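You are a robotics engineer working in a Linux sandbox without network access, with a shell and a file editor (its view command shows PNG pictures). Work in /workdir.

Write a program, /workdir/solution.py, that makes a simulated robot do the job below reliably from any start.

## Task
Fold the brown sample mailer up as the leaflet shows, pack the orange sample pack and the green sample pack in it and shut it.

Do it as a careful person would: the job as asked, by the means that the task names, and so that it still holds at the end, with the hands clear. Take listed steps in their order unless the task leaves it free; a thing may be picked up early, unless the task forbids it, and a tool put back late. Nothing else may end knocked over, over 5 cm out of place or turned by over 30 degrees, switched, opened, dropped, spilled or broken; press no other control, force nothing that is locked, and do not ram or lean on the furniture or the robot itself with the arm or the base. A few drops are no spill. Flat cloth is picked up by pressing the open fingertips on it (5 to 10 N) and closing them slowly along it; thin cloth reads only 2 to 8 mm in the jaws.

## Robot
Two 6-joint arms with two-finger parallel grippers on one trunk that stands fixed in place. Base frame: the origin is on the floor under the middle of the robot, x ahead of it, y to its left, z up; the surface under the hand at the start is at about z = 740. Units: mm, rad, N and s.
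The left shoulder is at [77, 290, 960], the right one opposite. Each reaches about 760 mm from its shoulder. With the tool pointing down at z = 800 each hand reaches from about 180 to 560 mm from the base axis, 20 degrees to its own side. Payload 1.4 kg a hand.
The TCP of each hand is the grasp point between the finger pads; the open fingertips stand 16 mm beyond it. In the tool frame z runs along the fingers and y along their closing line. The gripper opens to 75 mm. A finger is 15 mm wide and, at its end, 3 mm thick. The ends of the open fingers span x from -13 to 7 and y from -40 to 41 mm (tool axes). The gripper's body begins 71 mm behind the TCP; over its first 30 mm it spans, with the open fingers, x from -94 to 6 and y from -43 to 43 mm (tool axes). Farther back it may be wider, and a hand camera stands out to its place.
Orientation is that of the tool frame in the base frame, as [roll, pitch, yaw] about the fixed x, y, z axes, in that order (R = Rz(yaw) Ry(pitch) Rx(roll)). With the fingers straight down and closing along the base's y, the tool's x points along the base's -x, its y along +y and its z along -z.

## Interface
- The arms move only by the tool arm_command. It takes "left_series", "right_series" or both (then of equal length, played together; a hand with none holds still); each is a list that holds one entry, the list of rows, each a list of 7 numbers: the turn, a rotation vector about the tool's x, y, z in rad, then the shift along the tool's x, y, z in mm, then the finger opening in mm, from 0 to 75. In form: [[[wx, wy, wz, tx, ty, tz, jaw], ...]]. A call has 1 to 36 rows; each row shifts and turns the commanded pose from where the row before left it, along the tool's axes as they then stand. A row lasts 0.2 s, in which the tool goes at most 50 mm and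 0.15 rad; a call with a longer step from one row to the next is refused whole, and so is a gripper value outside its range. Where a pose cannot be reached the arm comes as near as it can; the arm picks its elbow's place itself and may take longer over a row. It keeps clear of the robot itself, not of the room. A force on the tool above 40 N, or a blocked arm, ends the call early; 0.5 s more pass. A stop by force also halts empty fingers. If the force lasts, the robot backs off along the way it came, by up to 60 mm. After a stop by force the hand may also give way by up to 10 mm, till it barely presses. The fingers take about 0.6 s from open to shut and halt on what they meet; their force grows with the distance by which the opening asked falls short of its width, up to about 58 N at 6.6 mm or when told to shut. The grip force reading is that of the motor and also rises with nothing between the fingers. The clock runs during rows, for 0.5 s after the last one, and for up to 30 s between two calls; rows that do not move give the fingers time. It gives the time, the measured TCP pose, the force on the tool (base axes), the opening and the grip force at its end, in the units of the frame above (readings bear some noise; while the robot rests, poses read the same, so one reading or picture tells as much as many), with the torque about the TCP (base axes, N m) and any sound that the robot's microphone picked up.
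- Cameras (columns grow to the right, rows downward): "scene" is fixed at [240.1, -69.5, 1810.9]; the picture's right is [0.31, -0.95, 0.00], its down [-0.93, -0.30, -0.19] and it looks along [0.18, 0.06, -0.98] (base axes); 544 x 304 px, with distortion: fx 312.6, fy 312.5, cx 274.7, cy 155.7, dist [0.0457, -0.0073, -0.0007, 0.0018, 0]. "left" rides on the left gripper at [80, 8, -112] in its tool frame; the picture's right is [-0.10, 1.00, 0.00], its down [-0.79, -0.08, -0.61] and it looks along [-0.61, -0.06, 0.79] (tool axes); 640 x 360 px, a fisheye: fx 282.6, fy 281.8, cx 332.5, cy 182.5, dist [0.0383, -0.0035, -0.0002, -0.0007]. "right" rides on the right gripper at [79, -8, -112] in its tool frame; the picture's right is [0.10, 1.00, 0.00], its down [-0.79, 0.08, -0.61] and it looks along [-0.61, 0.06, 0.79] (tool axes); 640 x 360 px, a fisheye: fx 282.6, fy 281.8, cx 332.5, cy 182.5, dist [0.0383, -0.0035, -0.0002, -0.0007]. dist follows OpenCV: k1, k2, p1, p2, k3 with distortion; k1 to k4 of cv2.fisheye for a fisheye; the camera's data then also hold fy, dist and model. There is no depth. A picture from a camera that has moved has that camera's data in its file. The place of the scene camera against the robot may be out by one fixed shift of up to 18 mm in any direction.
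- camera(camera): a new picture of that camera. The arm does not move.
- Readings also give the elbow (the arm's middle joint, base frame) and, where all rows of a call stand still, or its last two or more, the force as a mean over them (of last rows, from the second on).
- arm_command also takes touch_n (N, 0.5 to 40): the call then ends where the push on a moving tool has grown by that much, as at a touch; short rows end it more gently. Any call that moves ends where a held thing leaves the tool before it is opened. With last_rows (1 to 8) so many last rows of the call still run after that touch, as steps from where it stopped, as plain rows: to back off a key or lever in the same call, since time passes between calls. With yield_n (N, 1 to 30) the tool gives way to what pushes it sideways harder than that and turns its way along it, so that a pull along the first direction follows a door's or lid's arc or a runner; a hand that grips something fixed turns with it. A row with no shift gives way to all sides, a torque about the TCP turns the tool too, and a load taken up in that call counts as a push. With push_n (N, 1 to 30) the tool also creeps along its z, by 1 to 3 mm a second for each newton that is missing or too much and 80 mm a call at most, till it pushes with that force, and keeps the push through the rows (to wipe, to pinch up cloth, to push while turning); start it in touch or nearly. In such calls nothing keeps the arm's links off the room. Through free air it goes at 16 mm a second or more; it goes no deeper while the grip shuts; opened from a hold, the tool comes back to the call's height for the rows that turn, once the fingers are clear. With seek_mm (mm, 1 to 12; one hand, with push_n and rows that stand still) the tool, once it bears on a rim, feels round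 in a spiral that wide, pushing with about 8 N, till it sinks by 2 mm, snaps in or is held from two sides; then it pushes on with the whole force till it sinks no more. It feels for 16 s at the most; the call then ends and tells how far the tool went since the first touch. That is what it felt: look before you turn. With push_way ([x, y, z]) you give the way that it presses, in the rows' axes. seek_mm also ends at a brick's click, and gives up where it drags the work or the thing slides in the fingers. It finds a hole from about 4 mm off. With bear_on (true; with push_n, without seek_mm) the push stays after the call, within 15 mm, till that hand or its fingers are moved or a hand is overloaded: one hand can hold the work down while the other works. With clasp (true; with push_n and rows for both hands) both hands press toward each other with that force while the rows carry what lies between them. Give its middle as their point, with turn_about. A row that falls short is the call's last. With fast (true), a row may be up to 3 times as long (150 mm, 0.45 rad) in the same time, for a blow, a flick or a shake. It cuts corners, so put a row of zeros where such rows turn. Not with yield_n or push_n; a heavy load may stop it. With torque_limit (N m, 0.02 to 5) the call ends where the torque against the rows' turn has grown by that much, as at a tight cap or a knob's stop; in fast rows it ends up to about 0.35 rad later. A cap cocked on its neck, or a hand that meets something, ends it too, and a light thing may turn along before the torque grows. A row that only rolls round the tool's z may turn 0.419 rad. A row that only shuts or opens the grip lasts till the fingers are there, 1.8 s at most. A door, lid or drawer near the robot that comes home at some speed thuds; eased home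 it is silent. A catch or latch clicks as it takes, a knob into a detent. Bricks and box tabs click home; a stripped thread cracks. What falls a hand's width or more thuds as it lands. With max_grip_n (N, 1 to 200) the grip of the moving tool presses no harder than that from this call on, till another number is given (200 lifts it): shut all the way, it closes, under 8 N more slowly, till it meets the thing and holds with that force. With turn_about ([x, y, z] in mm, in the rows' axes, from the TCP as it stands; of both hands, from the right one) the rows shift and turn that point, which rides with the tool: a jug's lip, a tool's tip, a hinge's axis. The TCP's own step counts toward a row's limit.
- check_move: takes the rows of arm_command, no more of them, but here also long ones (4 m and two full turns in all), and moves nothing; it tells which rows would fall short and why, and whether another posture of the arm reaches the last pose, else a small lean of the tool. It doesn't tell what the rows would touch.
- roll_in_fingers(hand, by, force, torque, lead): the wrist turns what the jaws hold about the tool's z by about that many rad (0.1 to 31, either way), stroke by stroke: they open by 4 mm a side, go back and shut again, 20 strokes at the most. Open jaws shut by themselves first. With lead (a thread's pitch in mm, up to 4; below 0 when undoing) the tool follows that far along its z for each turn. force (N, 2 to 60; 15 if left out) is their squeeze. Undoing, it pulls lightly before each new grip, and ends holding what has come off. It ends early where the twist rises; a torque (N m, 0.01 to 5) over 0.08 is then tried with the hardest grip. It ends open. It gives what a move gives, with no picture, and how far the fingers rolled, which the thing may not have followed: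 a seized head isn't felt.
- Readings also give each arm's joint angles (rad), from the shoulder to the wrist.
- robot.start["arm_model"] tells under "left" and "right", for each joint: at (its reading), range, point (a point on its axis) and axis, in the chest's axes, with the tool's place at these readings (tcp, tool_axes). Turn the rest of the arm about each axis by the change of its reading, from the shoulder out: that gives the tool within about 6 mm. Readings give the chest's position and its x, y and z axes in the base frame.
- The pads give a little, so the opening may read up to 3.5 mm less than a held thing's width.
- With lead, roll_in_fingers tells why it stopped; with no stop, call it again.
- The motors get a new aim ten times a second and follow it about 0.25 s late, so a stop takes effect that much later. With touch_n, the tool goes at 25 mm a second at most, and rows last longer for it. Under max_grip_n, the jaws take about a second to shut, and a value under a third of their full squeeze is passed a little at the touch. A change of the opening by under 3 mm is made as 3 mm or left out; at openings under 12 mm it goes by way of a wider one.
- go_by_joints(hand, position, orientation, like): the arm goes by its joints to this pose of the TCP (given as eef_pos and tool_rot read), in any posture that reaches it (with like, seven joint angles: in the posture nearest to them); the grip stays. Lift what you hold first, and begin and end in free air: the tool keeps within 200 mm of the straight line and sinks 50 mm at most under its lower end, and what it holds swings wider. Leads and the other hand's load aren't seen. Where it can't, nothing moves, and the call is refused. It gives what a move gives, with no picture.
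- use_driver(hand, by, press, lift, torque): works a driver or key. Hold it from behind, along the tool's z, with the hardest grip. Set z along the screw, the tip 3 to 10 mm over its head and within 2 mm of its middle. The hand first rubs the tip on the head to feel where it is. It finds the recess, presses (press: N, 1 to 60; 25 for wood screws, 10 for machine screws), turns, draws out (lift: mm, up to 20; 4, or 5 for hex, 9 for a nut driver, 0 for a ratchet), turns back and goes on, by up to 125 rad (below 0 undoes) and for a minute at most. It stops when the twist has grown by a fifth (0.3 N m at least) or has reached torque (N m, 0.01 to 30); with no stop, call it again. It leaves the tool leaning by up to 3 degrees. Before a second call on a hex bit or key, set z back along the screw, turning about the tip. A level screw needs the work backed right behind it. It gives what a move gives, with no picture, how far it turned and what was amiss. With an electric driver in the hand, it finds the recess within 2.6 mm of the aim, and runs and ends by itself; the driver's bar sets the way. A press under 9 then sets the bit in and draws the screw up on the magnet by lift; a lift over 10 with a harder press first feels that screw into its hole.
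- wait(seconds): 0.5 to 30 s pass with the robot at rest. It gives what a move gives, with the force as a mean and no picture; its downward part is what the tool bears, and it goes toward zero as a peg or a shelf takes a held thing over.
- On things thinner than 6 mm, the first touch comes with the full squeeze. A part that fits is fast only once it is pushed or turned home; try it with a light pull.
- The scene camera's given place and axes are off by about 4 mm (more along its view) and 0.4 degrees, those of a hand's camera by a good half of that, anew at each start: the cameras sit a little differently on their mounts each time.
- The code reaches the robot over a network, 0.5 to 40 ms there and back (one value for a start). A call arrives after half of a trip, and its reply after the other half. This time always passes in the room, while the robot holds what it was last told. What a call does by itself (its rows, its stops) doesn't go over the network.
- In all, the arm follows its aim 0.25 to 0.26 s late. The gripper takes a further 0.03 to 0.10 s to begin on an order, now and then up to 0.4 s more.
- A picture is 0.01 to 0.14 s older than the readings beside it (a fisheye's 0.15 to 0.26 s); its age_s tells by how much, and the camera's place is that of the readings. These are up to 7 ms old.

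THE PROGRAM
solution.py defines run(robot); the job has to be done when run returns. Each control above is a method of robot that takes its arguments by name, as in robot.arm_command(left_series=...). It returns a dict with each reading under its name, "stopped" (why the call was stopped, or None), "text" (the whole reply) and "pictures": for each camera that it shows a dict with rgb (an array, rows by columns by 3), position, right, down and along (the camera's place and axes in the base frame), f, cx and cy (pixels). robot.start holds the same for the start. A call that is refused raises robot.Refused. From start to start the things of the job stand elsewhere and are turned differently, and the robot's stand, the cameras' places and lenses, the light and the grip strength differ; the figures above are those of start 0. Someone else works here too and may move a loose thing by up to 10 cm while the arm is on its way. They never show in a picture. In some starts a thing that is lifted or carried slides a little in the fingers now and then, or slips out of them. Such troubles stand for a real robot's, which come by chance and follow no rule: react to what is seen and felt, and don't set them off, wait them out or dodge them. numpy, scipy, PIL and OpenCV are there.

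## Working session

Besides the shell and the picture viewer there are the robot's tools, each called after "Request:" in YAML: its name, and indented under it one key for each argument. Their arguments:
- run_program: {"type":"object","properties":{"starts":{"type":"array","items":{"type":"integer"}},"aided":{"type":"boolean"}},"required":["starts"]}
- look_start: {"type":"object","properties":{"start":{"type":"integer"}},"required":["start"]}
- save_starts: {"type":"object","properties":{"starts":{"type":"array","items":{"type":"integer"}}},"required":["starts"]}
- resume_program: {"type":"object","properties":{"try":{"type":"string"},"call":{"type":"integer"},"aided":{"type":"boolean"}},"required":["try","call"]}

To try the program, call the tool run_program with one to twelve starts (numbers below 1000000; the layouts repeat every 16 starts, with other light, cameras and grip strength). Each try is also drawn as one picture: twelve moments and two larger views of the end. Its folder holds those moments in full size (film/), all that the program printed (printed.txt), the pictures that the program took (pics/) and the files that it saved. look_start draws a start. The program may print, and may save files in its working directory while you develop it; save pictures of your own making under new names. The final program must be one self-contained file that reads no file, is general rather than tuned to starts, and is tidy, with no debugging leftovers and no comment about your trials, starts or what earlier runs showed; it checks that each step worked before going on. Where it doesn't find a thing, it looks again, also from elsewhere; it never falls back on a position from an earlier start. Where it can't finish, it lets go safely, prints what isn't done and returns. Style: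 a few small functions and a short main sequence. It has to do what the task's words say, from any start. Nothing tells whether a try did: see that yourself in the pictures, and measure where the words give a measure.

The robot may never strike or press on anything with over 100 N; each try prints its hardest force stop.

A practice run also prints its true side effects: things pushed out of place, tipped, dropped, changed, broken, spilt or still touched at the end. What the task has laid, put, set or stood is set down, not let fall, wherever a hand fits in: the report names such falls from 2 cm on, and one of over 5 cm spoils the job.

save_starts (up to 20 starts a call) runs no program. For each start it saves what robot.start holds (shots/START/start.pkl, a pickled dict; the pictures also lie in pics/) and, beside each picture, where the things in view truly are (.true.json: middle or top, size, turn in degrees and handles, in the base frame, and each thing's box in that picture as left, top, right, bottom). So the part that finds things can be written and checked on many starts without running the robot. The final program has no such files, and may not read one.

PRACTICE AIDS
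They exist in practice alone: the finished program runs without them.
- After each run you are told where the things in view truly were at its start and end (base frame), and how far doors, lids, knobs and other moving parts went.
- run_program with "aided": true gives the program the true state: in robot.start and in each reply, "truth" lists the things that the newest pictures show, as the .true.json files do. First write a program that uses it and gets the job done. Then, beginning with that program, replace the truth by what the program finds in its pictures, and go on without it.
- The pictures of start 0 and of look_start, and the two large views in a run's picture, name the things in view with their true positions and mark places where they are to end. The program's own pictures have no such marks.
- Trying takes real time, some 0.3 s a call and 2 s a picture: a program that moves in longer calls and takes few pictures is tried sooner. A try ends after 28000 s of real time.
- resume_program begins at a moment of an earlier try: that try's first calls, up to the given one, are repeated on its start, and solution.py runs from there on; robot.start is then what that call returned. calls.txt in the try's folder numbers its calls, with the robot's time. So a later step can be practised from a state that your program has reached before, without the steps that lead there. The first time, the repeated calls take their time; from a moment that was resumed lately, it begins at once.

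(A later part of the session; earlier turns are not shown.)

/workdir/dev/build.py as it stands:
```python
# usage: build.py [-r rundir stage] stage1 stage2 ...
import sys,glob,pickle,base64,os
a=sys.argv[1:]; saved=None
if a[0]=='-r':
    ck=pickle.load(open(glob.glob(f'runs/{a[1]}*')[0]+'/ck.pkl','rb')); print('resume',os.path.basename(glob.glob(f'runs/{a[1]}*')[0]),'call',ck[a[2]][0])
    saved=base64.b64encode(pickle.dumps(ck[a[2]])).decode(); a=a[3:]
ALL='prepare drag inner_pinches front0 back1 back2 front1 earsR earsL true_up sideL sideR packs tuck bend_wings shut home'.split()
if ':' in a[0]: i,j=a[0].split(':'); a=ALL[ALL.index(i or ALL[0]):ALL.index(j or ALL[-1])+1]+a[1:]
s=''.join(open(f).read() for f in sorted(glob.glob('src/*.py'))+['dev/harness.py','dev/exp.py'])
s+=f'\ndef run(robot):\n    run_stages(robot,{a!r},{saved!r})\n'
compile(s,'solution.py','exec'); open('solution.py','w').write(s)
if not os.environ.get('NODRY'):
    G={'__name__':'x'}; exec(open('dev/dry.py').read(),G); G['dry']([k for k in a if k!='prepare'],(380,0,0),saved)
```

```bash
cd /workdir && wc -l src/*.py dev/exp.py dev/build.py dev/harness.py && cat src/a_geom.py src/b_mailer.py
```

```text
  145 src/a_geom.py
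   59 src/b_mailer.py
  127 src/b_vision.py
  261 src/c_motion.py
  219 dev/exp.py
   13 dev/build.py
   69 dev/harness.py
  893 total
import re

import cv2
import numpy as np
from scipy.ndimage import map_coordinates
from scipy.optimize import least_squares
from scipy.spatial.transform import Rotation

# ---------------------------------------------------------------- geometry

SIDE = {"left": 1, "right": -1}
TABLE = 740.0
CARD = 3.0
DOWN = np.diag([-1.0, 1.0, -1.0])
TIP = np.array([0.0, 0.0, 16.0])
norm = np.linalg.norm


def turn(vector):
    return Rotation.from_rotvec(vector).as_matrix()


def turn_vector(R):
    return Rotation.from_matrix(R).as_rotvec()


def rx(deg):
    c, s = np.cos(np.radians(deg)), np.sin(np.radians(deg))
    return np.array([[1, 0, 0], [0, c, -s], [0, s, c]])


def ry(deg):
    c, s = np.cos(np.radians(deg)), np.sin(np.radians(deg))
    return np.array([[c, 0, s], [0, 1, 0], [-s, 0, c]])


def rz(deg):
    c, s = np.cos(np.radians(deg)), np.sin(np.radians(deg))
    return np.array([[c, -s, 0], [s, c, 0], [0, 0, 1]])


def compose(a, b):
    """Poses are pairs (position, rotation matrix); b is given in a's frame."""
    return a[0] + a[1] @ b[0], a[1] @ b[1]


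def inverse(a):
    return -a[1].T @ a[0], a[1].T


# ---------------------------------------------------------------- arm model (joint angles in degrees)

JOINT_MIN = np.array([-148.0, -88, 2, -88, 2, -118])
JOINT_MAX = np.array([173.0, 118, 175, 88, 178, 118])
FLANGE = np.array([[0, 0, 1.0], [0, 1, 0], [-1, 0, 0]])


def chain(side, q):
    """The TCP pose, and a point on and the direction of each joint's axis."""
    r1 = rz(-side * q[0])
    r2 = r1 @ ry(q[1])
    r3 = r2 @ ry(q[2] - 90)
    r4 = r3 @ ry(q[3])
    r5 = r4 @ rz(side * (q[4] - 90))
    r6 = r5 @ rx(-side * q[5])
    points = np.cumsum([[60, 300 * side, 960], r1 @ [20, 0, 0], r2 @ [0, 0, 264], r3 @ [245, 0, 60],
                        r4 @ [74, 0, 0], [0, 0, 0]], axis=0)
    axes = np.array([[0, 0, -side], r1[:, 1], r1[:, 1], r1[:, 1], side * r4[:, 2], -side * r5[:, 0]])
    return (points[5] + r6 @ [166.3, 0, -44], r6 @ FLANGE), points, axes


def joints_for(side, pose):
    """Joint angles for a TCP pose, and the room left to the nearest limit (below 0: out of reach)."""
    p, R = pose
    wrist = p - R @ [44, 0, 166.3] - [60, 300 * side, 960]
    heading = np.degrees(np.arctan2(wrist[1], wrist[0]))
    M = rz(-heading) @ R @ FLANGE.T
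    yaw, pitch = np.degrees([np.arcsin(np.clip(M[1, 0], -1, 1)), np.arctan2(-M[2, 0], M[0, 0])])
    M = rz(-yaw) @ ry(-pitch) @ M
    roll = np.degrees(np.arctan2(M[2, 1], M[1, 1]))
    r, _, z = [np.hypot(wrist[0], wrist[1]) - 20, 0, wrist[2]] - ry(pitch) @ [74, 0, 0]
    a, b = 264.0, np.hypot(245, 60)
    d = np.hypot(r, z)
    shoulder = np.degrees(np.arctan2(r, z) - np.arccos(np.clip((a * a + d * d - b * b) / (2 * a * d), -1, 1)))
    elbow = np.degrees(np.arccos(np.clip((d * d - a * a - b * b) / (2 * a * b), -1, 1)) + np.arctan2(60, 245))
    q = np.array([-side * heading, shoulder, elbow, pitch - shoulder - elbow + 90, 90 + side * yaw, -side * roll])
    return q, min((q - JOINT_MIN).min(), (JOINT_MAX - q).min(), a + b - d)


def error_modes(side, q):
    """Columns: how each possible flaw of the arm shifts (mm) and turns (rad) the TCP."""
    (p, R), points, axes = chain(side, q)

    def twist(axis, centre):
        return np.radians(np.r_[np.cross(axis, p - centre), axis])

    masses = [1.25, 0.85, 0.46, 0.35, 0.6]
    centres = np.vstack([(points[1:4] + points[2:5]) / 2, points[4] + np.outer([20, 75], R[:, 2])])
    load = [axes[i] @ np.cross(masses[i - 1:] @ (centres[i - 1:] - points[i]), [0, 0, -0.00981]) for i in (1, 2, 3)]
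    offsets = [twist(a, c) for a, c in zip(axes, points)]
    shifts = [np.r_[a, 0, 0, 0] for a in [*R.T, *np.eye(3)]]
    leans = [twist(a, p) for a in R.T[:2]] + [twist(a, [350, 100 * side, 800]) for a in np.eye(3)]
    return np.array(offsets + shifts + leans + [offsets[i + 1] * (load[i] - m) for i, m in enumerate((7, 4, 0))]).T


ERROR_MEAN = np.r_[np.zeros(15), -1.3, 0, 0.1, 0.2, 0.6]
ERROR_SPREAD = np.r_[0.7, 1, 1.2, 2, 2, 3, [2.5] * 3, [6] * 3, 1.5, 1.5, 0.8, 0.8, 0.8, 0.07, 0.2, 0.5]


# ---------------------------------------------------------------- cameras

def given_pose(pic):
    u, _, v = np.linalg.svd(np.array([pic["right"], pic["down"], pic["along"]], float).T)
    return np.array(pic["position"], float), u @ v


def project(pic, pose, points):
    X, k = (np.asarray(points, float) - pose[0]) @ pose[1], pic["dist"]
    if pic["model"] == "fisheye":
        r = np.hypot(X[..., 0], X[..., 1]) + 1e-9
        t = np.arctan2(r, X[..., 2])
        g = t * np.polyval([*k[::-1], 1], np.minimum(t, 1.6) ** 2) / r
        x, y = X[..., 0] * g, X[..., 1] * g
    else:
        a, b = X[..., 0] / np.maximum(X[..., 2], 1), X[..., 1] / np.maximum(X[..., 2], 1)
        r2 = np.minimum(a * a + b * b, 3)
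        g = np.polyval([k[4], k[1], k[0], 1], r2)
        x = a * g + 2 * k[2] * a * b + k[3] * (r2 + 2 * a * a)
        y = b * g + 2 * k[3] * a * b + k[2] * (r2 + 2 * b * b)
    return np.stack([x * pic["f"] + pic["cx"], y * pic["fy"] + pic["cy"]], -1)


def rays(pic, pose, pixels):
    K = np.array([[pic["f"], 0, pic["cx"]], [0, pic["fy"], pic["cy"]], [0, 0, 1]])
    undistort = cv2.fisheye.undistortPoints if pic["model"] == "fisheye" else cv2.undistortPoints
    flat = undistort(np.array(pixels, float).reshape(-1, 1, 2), K, np.array(pic["dist"], float)).reshape(-1, 2)
    return np.c_[flat, np.ones(len(flat))] @ pose[1].T


def top_view(pic, pose, xs, ys, z):
    """The picture as it falls on a level plane: rows follow xs, columns ys."""
    X, Y = np.meshgrid(xs, ys, indexing="ij")
    uv = project(pic, pose, np.stack([X, Y, np.full(X.shape, z)], -1)).astype(np.float32)
    return cv2.remap(pic["rgb"], uv[..., 0], uv[..., 1], cv2.INTER_LINEAR)


# ---------------------------------------------------------------- the mailer
# Mailer frame: origin on the table under the middle of the floor panel, u toward the lid, v to the left.
# A panel: the one it hangs on, a point of their crease, the way from the crease into it, its outline when flat.

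def mirrored(half):
    return half + [(u, -v) for u, v in half[::-1]]


EAR = [(65, 94.8), (122.3, 94.8), (119.7, 127.3), (106.3, 151.3), (68, 151.3), (65, 148)]
WING = [(127.5, 86.7), (127.5, 93), (129, 98), (138, 112.5), (157.5, 129.2), (178.3, 140.4), (218.2, 140.4), (237.6, 86.7)]
INNER = [(-58.8, 168), (-56, 227.8), (-46, 227.8), (-45, 231), (-21, 231), (-20, 227.8)]
PANELS = {"floor": (None, (0, 0), (1, 0), mirrored([(-61.5, 98.2), (61.5, 98.2)])),
          "front": ("floor", (-61.5, 0), (-1, 0), mirrored([(-113.5, 3), (-117, 8), (-124, 10), (-124, 94.8), (-61.5, 94.8)])),
          "back": ("floor", (61.5, 0), (1, 0), mirrored([(61.5, 94.8), (124.6, 94.8)])),
          "lid": ("back", (124.6, 0), (1, 0), mirrored([(124.6, 86.7), (244, 86.7)])),
          "tuck": ("lid", (244, 0), (1, 0), mirrored([(244, 82.8), (284, 81.8), (295, 74.6), (300.4, 62.5)]))}
for _hand, _side in SIDE.items():
    for _name, _parent, _crease, _outline in (
            ("front ear", "front", 94.8, [(-u, v) for u, v in EAR]), ("back ear", "back", 94.8, EAR), ("wing", "lid", 86.7, WING),
            ("outer", "floor", 98.2, [(-63, 98.2), (-63, 161), (63, 161), (63, 98.2)]),
            ("rim", _hand + " outer", 161, [(-59.1, 161), (-58.8, 168), (58.8, 168), (59.1, 161)]),
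            ("inner", _hand + " rim", 168, INNER + [(-u, v) for u, v in INNER[::-1]])):
        PANELS[_hand + " " + _name] = _parent, (0, _crease * _side), (0, _side), [(u, v * _side) for u, v in _outline]


def fold(angles):
    """Each panel's pose (from its flat place to its folded one) at these crease angles; those left out are 0."""
    poses = {None: (np.zeros(3), np.eye(3))}
    for name, (parent, crease, way, _) in PANELS.items():
        R, pivot = turn(np.radians(angles.get(name, 0)) * np.array([way[1], -way[0], 0])), np.array([*crease, CARD / 2])
        poses[name] = compose(poses[parent], (pivot - R @ pivot, R))
    return poses



def frame(place):
    return np.array([place[0], place[1], TABLE]), rz(place[2])


def folded(shape, owner, points):
    """Where points of the flat blank are in the base frame. A shape is x, y, yaw and then the creases' angles."""
    poses = fold(dict(zip(CREASES, shape[3:])))
    p, R = (np.array(part)[owner] for part in zip(*[compose(frame(shape), poses[name]) for name in PANELS]))
    return p + np.einsum("nij,nj->ni", R, points)


def edge_samples():
    """Along all panels' sides: the panel's number, a point and the direction there that leads off the panel."""
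    for owner, (_, _, _, outline) in enumerate(PANELS.values()):
        polygon = np.array(outline if cv2.contourArea(np.float32(outline), True) < 0 else outline[::-1], float)
        for a, b in zip(polygon, np.roll(polygon, -1, 0)):
            n = int(norm(b - a) // 4)
            for i in range(n):
                yield owner, [*(a + (b - a) * (i + 0.5) / n), CARD], [a[1] - b[1], b[0] - a[0], 0] / norm(b - a)


CREASES = list(PANELS)[1:]
OWNER, EDGE_POINTS, EDGE_NORMALS = map(np.array, zip(*edge_samples()))
```

```bash
cd /workdir && cat src/b_vision.py src/c_motion.py
```

```text
# ---------------------------------------------------------------- seeing the mailer

MOUNT = {"left": (np.array([80.3, 7.8, -112]), turn(np.radians([-28.43, -31.39, 91.8]))),
         "right": (np.array([79.2, -8.5, -112]), turn(np.radians([-30.57, -27.74, 81.1])))}


def camera_mount(hand, pics):
    """The camera's pose in the tool frame, from where it sees the two open fingertips."""
    grey = np.max([p["rgb"].mean(2) for p in pics], 0).astype(np.float32)
    tips = []
    for y in (-39.6, 39.6):
        u, v = project(pics[0], MOUNT[hand], [6.5, y, 15.3]).astype(int)
        window = cv2.resize(grey[v - 22:v + 23, u - 22:u + 23], None, fx=5, fy=5, interpolation=cv2.INTER_CUBIC)
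        dark = (window < (np.median(window) + window.min()) / 2).astype(np.uint8)
        _, labels, stats, _ = cv2.connectedComponentsWithStats(dark)
        rows, cols = np.nonzero(labels == 1 + stats[1:, 4].argmax())
        near = (rows > rows.min() + 5) & (rows < rows.min() + 25)
        tips.append([u - 22.4 + cols[near].mean() / 5, v - 22.4 + rows.min() / 5])
    d = rays(pics[0], MOUNT[hand], tips)
    depth = np.linalg.lstsq(np.c_[-d[0], d[1]], [0, 79.2, 0], rcond=None)[0]
    return [6.5, 0, 15.3] - depth @ d / 2, MOUNT[hand][1]


def brownness(rgb):
    c = rgb.astype(np.float32)
    return (c[..., 0] - c[..., 2]) / (c.sum(-1) + 60)


def filled(size, pixels):
    mask = np.zeros(size, np.uint8)
    for i in range(len(PANELS)):
        cv2.fillPoly(mask, [np.int32(pixels[OWNER == i].round())], 1)
    return mask


def find_blank(pic, pose):
    """Rough place (x, y, yaw) of the flat blank in one picture, and how well its shape matches there."""
    res = 5.0
    xs, ys = np.arange(-150, 950, res), np.arange(-700, 700, res)
    view = top_view(pic, pose, xs, ys, TABLE + CARD)
    brown, seen = brownness(view), view.max(2) > 70
    brown = (np.clip((brown - np.percentile(brown[seen], 40)) / 0.05, 0, 1) * 2 - 1) * seen
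    best = (-1, None)
    for yaw in range(-180, 180, 3):
        shape = filled((141, 141), (EDGE_POINTS @ rz(yaw).T)[:, 1::-1] / res + 70)
        rim = cv2.dilate(shape, np.ones((9, 9))) - shape
        score = cv2.matchTemplate(brown.astype(np.float32), np.float32(shape / shape.sum() - rim / rim.sum()),
                                  cv2.TM_CCORR) / 2
        i, j = np.unravel_index(score.argmax(), score.shape)
        if score[i, j] > best[0]:
            best = score[i, j], np.array([xs[i + 70], ys[j + 70], yaw])
    return best[1], best[0]


def find_steps(pic, uv, n, reach):
    """Along each normal the strongest brown-to-grey step within reach pixels, whether there is one, and whether
    the spot is in view and clear of the dark hands."""
    if "warmth" not in pic:
        c = cv2.GaussianBlur(pic["rgb"].astype(np.float32), (0, 0), 0.7)
        dark = cv2.morphologyEx(np.uint8((c[..., 0] < 95) & (brownness(c) < 0.07)), cv2.MORPH_OPEN, np.ones((5, 5)))
        pic["warmth"] = np.where(cv2.dilate(dark, np.ones((7, 7))), np.nan, c[..., 0] - c[..., 2])
    s = np.arange(-reach - 2, reach + 2.01, 0.5)
    X = uv[:, None] + n[:, None] * s[:, None]
    w = map_coordinates(pic["warmth"], [X[..., 1], X[..., 0]], order=1, cval=np.nan)
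    step = np.nan_to_num(w[:, :-6] + w[:, 1:-5] + w[:, 2:-4] - w[:, 4:-2] - w[:, 5:-1] - w[:, 6:]) / 3
    i, k = np.arange(len(uv)), (step[:, 1:-1] * (1 - 0.3 * abs(s[4:-4]) / reach)).argmax(1) + 1
    a, b, c = step[i, k - 1], step[i, k], step[i, k + 1]
    offset = s[3 + k] + 0.25 * np.clip((c - a) / np.maximum(2 * b - a - c, 1e-6), -1, 1)
    return uv + n * offset[:, None], (b > 12) & (b >= np.maximum(a, c)) & (np.minimum(a, c) > 0), np.isfinite(w.sum(1))


def outline_matches(pic, camera, shape, reach):
    """Match the edges that stand against the background: their panels, flat points, pixels and normals.
    Also how many more should have shown and didn't."""
    low, high, out, along = (project(pic, camera, folded(shape, OWNER, EDGE_POINTS + shift)) for shift in
                             ([0, 0, -CARD], 0, EDGE_NORMALS, np.cross(EDGE_NORMALS, [0, 0, 1])))
    n = (along - high)[:, ::-1] * [-1, 1]
    n *= (np.sign(((out - high) * n).sum(1)) / (norm(n, axis=1) + 1e-9))[:, None]
    under = (((low - high) * n).sum(1) > 0)[:, None]
    uv, mask = np.where(under, low, high), filled(np.array(pic["rgb"].shape[:2]) * 2, low + high)
    free = ~np.any([map_coordinates(mask, 2 * (uv + n * d).T[::-1], order=0, cval=1) for d in (0.7, 2, 4)], 0)
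    found, ok, seen = find_steps(pic, uv[free], n[free], reach)
    free[free] = ok
    return (OWNER[free], (EDGE_POINTS - under * [0, 0, CARD])[free], found[ok], n[free]), (seen & ~ok).sum()


def misses(pic, camera, shape, matches):
    owner, points, uv, n = matches
    return ((project(pic, camera, folded(shape, owner, points)) - uv) * n).sum(1)


def robust_step(residuals, x, scale):
    """One step on unknowns of spread 1, in which residuals well beyond the scale count for little."""
    miss = residuals(x)
    J = np.array([residuals(x + step) - miss for step in 1e-3 * np.eye(len(x))]).T / 1e-3
    step = np.zeros(len(x))
    for s in scale * np.array([2.5, 1.7, 1.3, 1, 1, 1]):
        weight = 0.4 * min(1, s) / (s ** 2 + (miss + J @ step) ** 2)
        step = np.linalg.solve(J.T * weight @ J + np.eye(len(x)), -J.T @ (weight * miss) - x)
    return x + step


def fit_mailer(views, guess, spread, reaches=(20, 12, 7, 4, 2, 2)):
    """Lay the mailer's outline on the views: (picture, camera pose, doubt about it in mm and degrees).
    Gives the shape and the views with their cameras corrected."""
    def unpack(x):
        return guess + spread * x[:len(guess)], [
            (pic, (p + doubt[0] * a, turn(np.radians(doubt[1] * b)) @ R), doubt)
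            for (pic, (p, R), doubt), (a, b) in zip(views, x[len(guess):].reshape(-1, 2, 3))]

    def residuals(x):
        shape, moved = unpack(x)
        return np.concatenate([misses(*view[:2], shape, m) for view, m in zip(moved, matches)])

    x = np.zeros(len(guess) + 6 * len(views))
    for reach in reaches:
        shape, moved = unpack(x)
        matches = [outline_matches(*view[:2], shape, reach)[0] for view in moved]
        x = robust_step(residuals, x, reach / 5)
    return unpack(x)


def support(shape, views, reach=2):
    """How many points of the outline show in the views, less those that should and don't."""
    found = [outline_matches(*view[:2], shape, reach) for view in views]
    return sum(len(matches[0]) - missing for matches, missing in found)

# ---------------------------------------------------------------- moving the hands

FRICTION = np.array([0.05, 0.27, 0.25, 0.52, 0.53, 0.5])
STIFFNESS = np.radians([240e3, 240e3, 240e3, 15e3, 15e3, 9e3])
FREE = np.zeros(6)


class Failed(Exception):
    pass


class Arm:
    """What one arm was last told, and how its true pose differs from the one that it reads."""

    def __init__(self, hand, state):
        self.hand, self.side = hand, SIDE[hand]
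        self.flaws, self.mount = ERROR_MEAN.copy(), MOUNT[hand]
        self.jaw = float(np.clip(state[hand + "_finger_gap"], 0, 75))
        self.restart(state)

    def restart(self, state):
        self.told = self.read(state)
        self.q = joints_for(self.side, self.told)[0]
        self.lead, self.trim = np.zeros(6), np.zeros(3)
        self.aim, self.load = self.true(self.told), FREE

    def read(self, state):
        return (np.array(state[self.hand + "_eef_pos"], float),
                Rotation.from_euler("xyz", state[self.hand + "_tool_rot"]).as_matrix())

    def error(self, pose):
        return error_modes(self.side, joints_for(self.side, pose)[0]) @ self.flaws

    def true(self, read):
        e = self.error(read)
        return read[0] + e[:3], turn(e[3:]) @ read[1]

    def reading_for(self, pose):
        read = pose
        for _ in range(2):
            e = self.error(read)
            read = pose[0] - e[:3], turn(-e[3:]) @ pose[1]
        return read

    def row(self, pose, jaw, load):
        """The next row toward a true pose; each joint is led by as much as friction and the load hold it back."""
        p, R = self.reading_for(pose)
        q = joints_for(self.side, (p + self.trim, R))[0]
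        self.lead = np.clip(self.lead + (q - self.q) / 0.15, -1, 1)
        _, points, axes = chain(self.side, q)
        ahead = FRICTION * self.lead + np.c_[np.cross(axes, p - points), axes] @ load / STIFFNESS
        told = chain(self.side, np.clip(q + ahead, JOINT_MIN + 0.5, JOINT_MAX - 0.5))[0]
        shift, R = compose(inverse(self.told), told)
        w = turn_vector(R)
        shift, w = shift / max(1, norm(shift) / 49), w / max(1, norm(w) / 0.148)
        self.told = compose(self.told, (shift, turn(w)))
        self.q, self.aim, self.jaw, self.load = q, pose, jaw, load
        return [float(x) for x in (*w, *shift, jaw)]


class Cell:
    """The two arms and the mailer's place. Hand poses are those of the fingertips' middle in the mailer frame."""

    def __init__(self, robot):
        self.robot, self.state = robot, robot.start
        self.arms = {hand: Arm(hand, robot.start) for hand in SIDE}
        self.place, self.angles, self.seen, self.clicks = np.zeros(3), {}, {}, 0
        self.scene = given_pose(robot.start["pictures"]["scene"]) if robot.start.get('pictures', {}).get('scene') else None  # DEV

    def frame(self):
        return frame(self.place)

    def shape(self):
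        return np.r_[self.place, [self.angles.get(name, 0) for name in CREASES]]

    def to_base(self, p, R):
        return compose(self.frame(), (np.asarray(p, float) - R @ TIP, R))

    def from_base(self, pose):
        p, R = compose(inverse(self.frame()), pose)
        return p + R @ TIP, R

    def aim(self, hand):
        return self.from_base(self.arms[hand].aim)

    def tip(self, hand):
        arm = self.arms[hand]
        return self.from_base(arm.true(arm.read(self.state)))

    def line(self, hand, stops, speed=100):
        """Rows' poses, openings and loads on straight lines through the stops."""
        arm, path = self.arms[hand], []
        (p0, R0), jaw0, load0 = self.aim(hand), arm.jaw, arm.load
        for p, R, jaw, load in stops:
            w, load = turn_vector(R0.T @ R), (load.reshape(2, 3) @ self.frame()[1].T).ravel()
            n = int(max(norm(p - p0) / (0.2 * speed), norm(w) / min(0.11, 0.002 * speed), norm((load - load0)[:3]) / 8))
            for t in np.arange(1, n + 2) / (n + 1):
                path.append((self.to_base(p0 + (p - p0) * t, R0 @ turn(w * t)), jaw0 + (jaw - jaw0) * t,
                             load0 + (load - load0) * t))
            p0, R0, jaw0, load0 = p, R, jaw, load
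        return path

    def swing(self, hand, pose, jaw):
        """Rows' poses that go by the joints to a TCP pose in the base frame."""
        arm = self.arms[hand]
        q0, q1 = (joints_for(arm.side, arm.reading_for(p))[0] for p in (arm.aim, pose))
        n = 1
        while True:
            poses = [chain(arm.side, q0 + (q1 - q0) * i / n)[0] for i in range(n + 1)]
            longest = max(max(norm(a[0] - b[0]) / 38, norm(turn_vector(a[1].T @ b[1])) / 0.115)
                          for a, b in zip(poses, poses[1:]))
            if longest <= 1:
                return [(arm.true(p), jaw, FREE) for p in poses[1:]]
            n = int(n * longest) + 1

    def play(self, paths, rest=0, **options):
        for hand, path in paths.items():
            for pose, _, _ in path:
                q, room = joints_for(SIDE[hand], self.arms[hand].reading_for(pose))
                if room < -12 and not getattr(self.robot.__class__, 'dry', 0):  # DEV
                    print("LIMIT", hand, q.round(), room.round(1), self.from_base(pose)[0].round())  # DEV
                    raise Failed("the %s hand does not reach there" % hand)
        first, n = 0, max(map(len, paths.values())) + rest
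        while first < n:
            series = {hand + "_series": [[self.arms[hand].row(*path[min(i, len(path) - 1)])
                                          for i in range(first, min(n, first + 36))]] for hand, path in paths.items()}
            self.state = self.robot.arm_command(**series, **options)
            self.clicks += str(self.state.get("heard")).count("click")
            stop = self.state["stopped"] or ("out of reach" if "out of reach" in self.state["text"] else "")
            for hand, arm in self.arms.items() if stop else ():
                paths.setdefault(hand, [(arm.aim, arm.jaw, arm.load)])
                arm.restart(self.state)
            if "left the tool" in stop:
                first += int(re.search(r"row (\d+)|$", stop).group(1) or 36)
                n = max(n, first + 2)
            elif stop:
                raise Failed("a move was stopped: " + stop)
            else:
                first += 36

    def go(self, hand, *stops, speed=100, rest=0, **options):
        self.play({hand: self.line(hand, stops, speed)}, rest, **options)

    def travel(self, **stops):
        self.play({hand: self.swing(hand, self.to_base(p, R), jaw) for hand, (p, R, jaw, _) in stops.items()})

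    def grip(self, hand, jaw, force=200):
        arm = self.arms[hand]
        self.play({hand: [(arm.aim, jaw, arm.load)]}, rest=2, max_grip_n=force)
        return self.state[hand + "_finger_gap"]

    def settle(self, hand, within=0.8, axes=(1, 1, 1)):
        """Trim the command till the fingertips rest where they are aimed."""
        arm = self.arms[hand]
        for _ in range(4):
            miss = (self.aim(hand)[0] - self.tip(hand)[0]) * axes
            if norm(miss) < within:
                break
            arm.trim = np.clip(arm.trim + 0.9 * self.frame()[1] @ miss, -8, 8)
            self.play({hand: [(arm.aim, arm.jaw, arm.load)]}, rest=1)

    def picture(self, camera):
        return self.robot.camera(camera=camera)["pictures"][camera]

    def view(self, camera):
        arm = self.arms.get(camera)
        return self.picture(camera), compose(arm.true(arm.read(self.state)), arm.mount) if arm else self.scene, (1, 0.15)


def tool(yaw, pitch=0, roll=0):
    """Fingers down with the camera on the -u side, then leaned (pitch > 0: the tips toward the camera's side;
    roll > 0: the tips to the left as the camera sees it) and turned about the vertical."""
    return rz(yaw) @ rx(roll) @ ry(pitch) @ DOWN


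def at(point, R, gap=0, finger=0, push=(0, 0, 0), shut=False):
    """A stop that puts a fingertip (finger: 1 or -1 along the tool's y, 0 for both) over the point with its lowest
    corner at the point's height, and pushes there with the given force."""
    tip = R @ [0, finger * (gap / 2 + 1.4), 0]
    sag = 6.5 * abs(R[2, 0]) + (1.4 if finger else gap / 2 + 2.8) * abs(R[2, 1])
    return np.add(point, [0, 0, sag]) - tip, R, 0 if shut else gap, np.r_[push, np.cross(tip + R @ TIP, push)]


def watch_pose(hand):
    return np.array([400.0, 227 * SIDE[hand], 979]), tool(-90 * SIDE[hand], -28)


def watch(cell, *hands):
    cell.play({h: cell.swing(h, watch_pose(h), 75) for h in hands}, rest=2, max_grip_n=200)


def calibrate(cell):
    """Look at the flat blank from poses like those of the work; fit the arms' flaws and the blank's place."""
    shots = []
    for hand, arm in cell.arms.items():
        s, taken = arm.side, [(cell.picture(hand), arm.read(cell.state))]
        for x, y, z, yaw, pitch, roll in ((540, 110, 120, -90, -15, 0), (400, 20, 100, -90, -30, 0), (300, -20, 100, -90, -10, 0),
                                          (400, 0, 130, 0, 10, 0), (420, 70, 90, 80, 35, 0), (420, 60, 110, 30, 0, -35),
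                                          (390, 150, 110, 0, -25, -40), (400, 95, 120, 0, -40, 0), (370, 200, 80, 0, -5, 0)):
            cell.play({hand: cell.swing(hand, (np.array([x, y * s, TABLE + z]), tool(yaw * s, pitch, roll * s)), 75)}, rest=3)
            taken.append((cell.picture(hand), arm.read(cell.state)))
        watch(cell, hand)
        arm.mount = camera_mount(hand, [pic for pic, _ in taken])
        for pic, read in taken:
            shape, (view,) = fit_mailer([(pic, compose(arm.true(read), arm.mount), (20, 5))], cell.shape(), 0, (40, 25, 15, 8, 4, 2))
            print(support(shape, [view]), end=" ")  # DEV
            if support(shape, [view]) > 70:
                modes = error_modes(s, joints_for(s, read)[0])
                shots.append((arm, pic, read, modes, outline_matches(*view[:2], shape, 2)[0]))
                adjust(cell, shots)
    pic = cell.picture("scene")
    cell.scene = fit_mailer([(pic, given_pose(pic), (12, 0.5))], cell.shape(), 0, (10, 6, 3, 2))[1][0][1]


def adjust(cell, shots):
    n = len(ERROR_MEAN)

    def flaws(x, arm):
        return ERROR_MEAN + ERROR_SPREAD * (x[3:3 + n] if arm.side > 0 else x[3 + n:])

    def residuals(x):
        out = []
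        for arm, pic, read, modes, (_, points, uv, normals) in shots:
            e = modes @ flaws(x, arm)
            camera = compose((read[0] + e[:3], turn(e[3:]) @ read[1]), arm.mount)
            out.append(((project(pic, compose(inverse(frame(cell.place + 50 * x[:3])), camera), points) - uv) * normals).sum(1))
        return np.concatenate(out)

    x = robust_step(residuals, robust_step(residuals, np.zeros(3 + 2 * n), 10), 1.5)
    cell.place = cell.place + 50 * x[:3]
    for arm in cell.arms.values():
        read = arm.reading_for(arm.aim)
        arm.flaws = flaws(x, arm)
        arm.aim = arm.true(read)


def look(cell, *hands):
    """Bring these hands (both, if none is named) to their watch poses and measure the mailer's place and creases."""
    hands = hands or tuple(SIDE)
    watch(cell, *hands)
    if getattr(cell.robot.__class__, 'dry', 0): return  # DEV
    cell.free = hands  # DEV
    views, guess = [cell.view(camera) for camera in (*hands, "scene")], cell.shape()
    worked = [i for i, name in enumerate(CREASES, 3) if cell.angles.get(name, 0) != cell.seen.get(name, 0)]
    spread = np.r_[20, 20, 8, np.where(abs(guess[3:]) > 3, 4, 1.0)]
    spread[worked] = 12
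    shape, moved = fit_mailer(views, guess, spread)
    if support(shape, moved) < 60 * len(views):
        print('SEARCH', support(shape, moved))  # DEV
        starts = [guess + np.r_[x, y, yaw, [0] * len(CREASES)] for x in (-50, 0, 50) for y in (-50, 0, 50) for yaw in (-15, 0, 15)]
        shape, moved = max((fit_mailer(views, start, spread) for start in starts), key=lambda fit: support(*fit))
    for i in worked:
        trials = [np.r_[shape[:i], angle, shape[i + 1:]] for angle in range(-56, 130, 7)]
        best = max(trials, key=lambda trial: support(trial, moved, 4))
        if support(best, moved, 4) > support(shape, moved, 4) + 15:
            print('SCAN', CREASES[i - 3], shape[i].round(), best[i])  # DEV
            shape, moved = fit_mailer(views, best, spread, (7, 4, 2, 2))
    cell.place, cell.angles = shape[:3], dict(zip(CREASES, shape[3:]))
    cell.seen = dict(cell.angles)
    report_look(cell, guess, support(shape, moved), len(views))  # DEV
```

```bash
cd /workdir && cat dev/build.py dev/harness.py dev/p.sh
```

```text
# usage: build.py [-r rundir stage] stage1 stage2 ...
import sys,glob,pickle,base64,os
a=sys.argv[1:]; saved=None
if a[0]=='-r':
    ck=pickle.load(open(glob.glob(f'runs/{a[1]}*')[0]+'/ck.pkl','rb')); print('resume',os.path.basename(glob.glob(f'runs/{a[1]}*')[0]),'call',ck[a[2]][0])
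    saved=base64.b64encode(pickle.dumps(ck[a[2]])).decode(); a=a[3:]
ALL='prepare drag inner_pinches front0 back1 back2 front1 earsR earsL true_up sideL sideR packs tuck bend_wings shut home'.split()
if ':' in a[0]: i,j=a[0].split(':'); a=ALL[ALL.index(i or ALL[0]):ALL.index(j or ALL[-1])+1]+a[1:]
s=''.join(open(f).read() for f in sorted(glob.glob('src/*.py'))+['dev/harness.py','dev/exp.py'])
s+=f'\ndef run(robot):\n    run_stages(robot,{a!r},{saved!r})\n'
compile(s,'solution.py','exec'); open('solution.py','w').write(s)
if not os.environ.get('NODRY'):
    G={'__name__':'x'}; exec(open('dev/dry.py').read(),G); G['dry']([k for k in a if k!='prepare'],(380,0,0),saved)

# ================= DEV HARNESS
import pickle, base64, traceback
np.set_printoptions(precision=1, suppress=True, linewidth=200)
REF={'left outer wall':(0,98.2),'right outer wall':(0,-98.2),'back wall':(61.5,0),'front wall':(-61.5,0)}
SHORT={'left outer wall':'Lo','left wall top':'Lt','left inner wall':'Li','right outer wall':'Ro','right wall top':'Rt','right inner wall':'Ri','front wall':'F','back wall':'B','left front ear':'LFe','right front ear':'RFe','left back ear':'LBe','right back ear':'RBe','lid':'lid','left lid wing':'Lw','right lid wing':'Rw','tuck flap':'T'}
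class Spy:
    def __init__(s, robot, n=0):
        s.r=robot; s.start=robot.start; s.n=n; s.Refused=robot.Refused; s.truth=robot.start.get('truth'); s.pics=[]; s.cell=None; s.log=[]
    def __getattr__(s, name):
        def f(**kw):
            r=getattr(s.r,name)(**kw); s.n+=1
            if r.get('truth'): s.truth=r['truth']
            for k in r:
                if not k.startswith(('left_','right_','chest','left joints','right joints')) and k not in('time','text','truth','pictures','stops so far') and not k.startswith('stopped in') and r[k] and 'left the tool' not in str(r[k]): print('  [call %d %s: %s]'%(s.n,k,str(r[k])[:62]))
            for l in r.get('text','').split('\n'):
                if 0: print('  [call %d %s]'%(s.n,l[:150]))
            if name=='arm_command': s.log.append(dict(n=s.n,state={k:v for k,v in r.items() if k not in('pictures','text')},told={h:a.told for h,a in s.cell.arms.items()},hands=[k[:-7] for k in kw if 'series' in k]))
            if name=='camera':
                c=s.cell; h=kw['camera']
                s.pics.append(dict(n=s.n,cam=h,pic=r['pictures'][h],truth=r.get('truth'),cell=dump(c)))
            return r
        return f
def dump(c):
    d={k:v for k,v in c.__dict__.items() if k not in('robot','arms','state')}
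    return pickle.dumps((d,{h:a.__dict__ for h,a in c.arms.items()},{k:v for k,v in c.state.items() if k not in('pictures','text','truth')}))
def true_place(truth):
    a=[];b=[]
    for t in truth or []:
        if t['name'][20:] in REF: a.append(REF[t['name'][20:]]); b.append(t['pivot'][:2])
        if t['name']=='brown sample mailer': m=t
    if not truth: return None
    if len(a)<3: return np.array([*m['centre'][:2],m['yaw']+90])
    a=np.array(a)@[1,1j];b=np.array(b)@[1,1j]; w=np.angle(((b-b.mean())*np.conj(a-a.mean())).sum()); c=b.mean()-np.exp(1j*w)*a.mean()
    return np.array([c.real,c.imag,np.degrees(w)])
def angles(c):
    return {SHORT[t['name'][20:]]:t['now'] for t in c.robot.truth or [] if t['name'][20:] in SHORT}
def show(c, label='', hands=(), cams=()):
    for k in cams: c.picture(k)
    A=angles(c); m=[t for t in c.robot.truth or [] if t['name']=='brown sample mailer']
    s='%d %s:'%(c.robot.n,label)
    for h in hands:
        s+=' %s%s e%s f%s g%.0f/%.0f'%(h[0].upper(),c.tip(h)[0],c.tip(h)[0]-c.aim(h)[0],np.round(c.state[h+'_wrist_force']).astype(int),c.state[h+'_finger_gap'],c.state[h+'_grasp_force'])
    if m: s+=' |box %s z%d t%d|'%((true_place(c.robot.truth)-c.place-getattr(c,'gauge',0)),m[0]['centre'][2]-741,m[0]['tilt'])
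    print(' '.join(s.split()),' '.join('%s=%d'%(k,A[k]) for k in SHORT.values() if k in A and abs(A[k])>0.9 and (k in ('lid','Lw','Rw','T') or c.angles.get('right inner',0)<80 or abs(A[k]-90)>3)))
def run_stages(robot, stages, saved=None):
    import contextlib
    with open('log.txt','w') as f, contextlib.redirect_stdout(f): run_stages_(robot,stages,saved)
    print(open('log.txt').read()[-200:])
def run_stages_(robot, stages, saved=None):
    spy=Spy(robot); c=Cell(spy); spy.cell=c; ck={}
    if saved:
        n,blob=pickle.loads(base64.b64decode(saved)); d,arms,st=pickle.loads(blob)
        c.__dict__.update(d); spy.n=n; c.state=st
        for h in arms: c.arms[h].__dict__.update(arms[h])
    try:
        for name in stages:
            print('==',name,'call',spy.n,'t',c.state['time'])
            eval(name if '(' in name else name+'(c)')
            c.state=spy.wait(seconds=0.5)
            ck[name]=(spy.n,dump(c)); show(c,'after '+name)
    except Exception:
        print('\n'.join(l[:160] for l in traceback.format_exc().split('\n') if not l.startswith('    '))[-500:])
    pickle.dump(ck,open('ck.pkl','wb')); pickle.dump(spy.pics,open('pics.pkl','wb')); pickle.dump(spy.log,open('log.pkl','wb'))
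def key(n):
    w=n.split(); return {'front':'F','back':'B','tuck':'T'}.get(n,n) if len(w)==1 else w[0][0].upper()+{'front':'Fe','back':'Be','wing':'w','outer':'o','rim':'t','inner':'i'}[w[1]]
def report_look(c,guess,sup,k):
    c.free=None; T=list({t['name']:t for P in c.robot.pics[-k:] for t in P['truth'] or []}.values()); c.robot.truth=T; A=angles(c)
    print(c.robot.n,'LOOK',c.place.round(),'moved',(c.place-guess[:3]).round(),'s%d'%sup,'err%s'%(true_place(T)-c.place-c.gauge) if T else '',' '.join('%s=%d%s'%(key(n),round(a),'(%d)'%round(A[key(n)]) if key(n) in A and abs(A[key(n)]-a)>(1.2 if n in('front','back') else 4) else '') for n,a in c.angles.items() if abs(a)>4 and (abs(a-90)>6 or n in('front','back','lid','tuck') or 'wing' in n) or abs(A.get(key(n),a)-a)>6))
#!/bin/bash
# p.sh run stage_from stage_to [width] : log lines of these stages
for d in /workdir/runs/$1*; do echo "# $(basename $d)"; awk -v a="$2" -v b="${3:-$2}" '/^==/{if($2==a)p=1; else if(q)p=0; if($2==b)q=1; next} p&&!/ after /' $d/log.txt | grep -v '  File\|Traceback' | sed -E 's/([0-9])\.[0-9]?/\1/g; s/\[ /[/g; s/ +\]/]/g; s/ +/ /g; s/ z[01] t0//; s/\|box /|/' | cut -c1-${4:-170}; done
```

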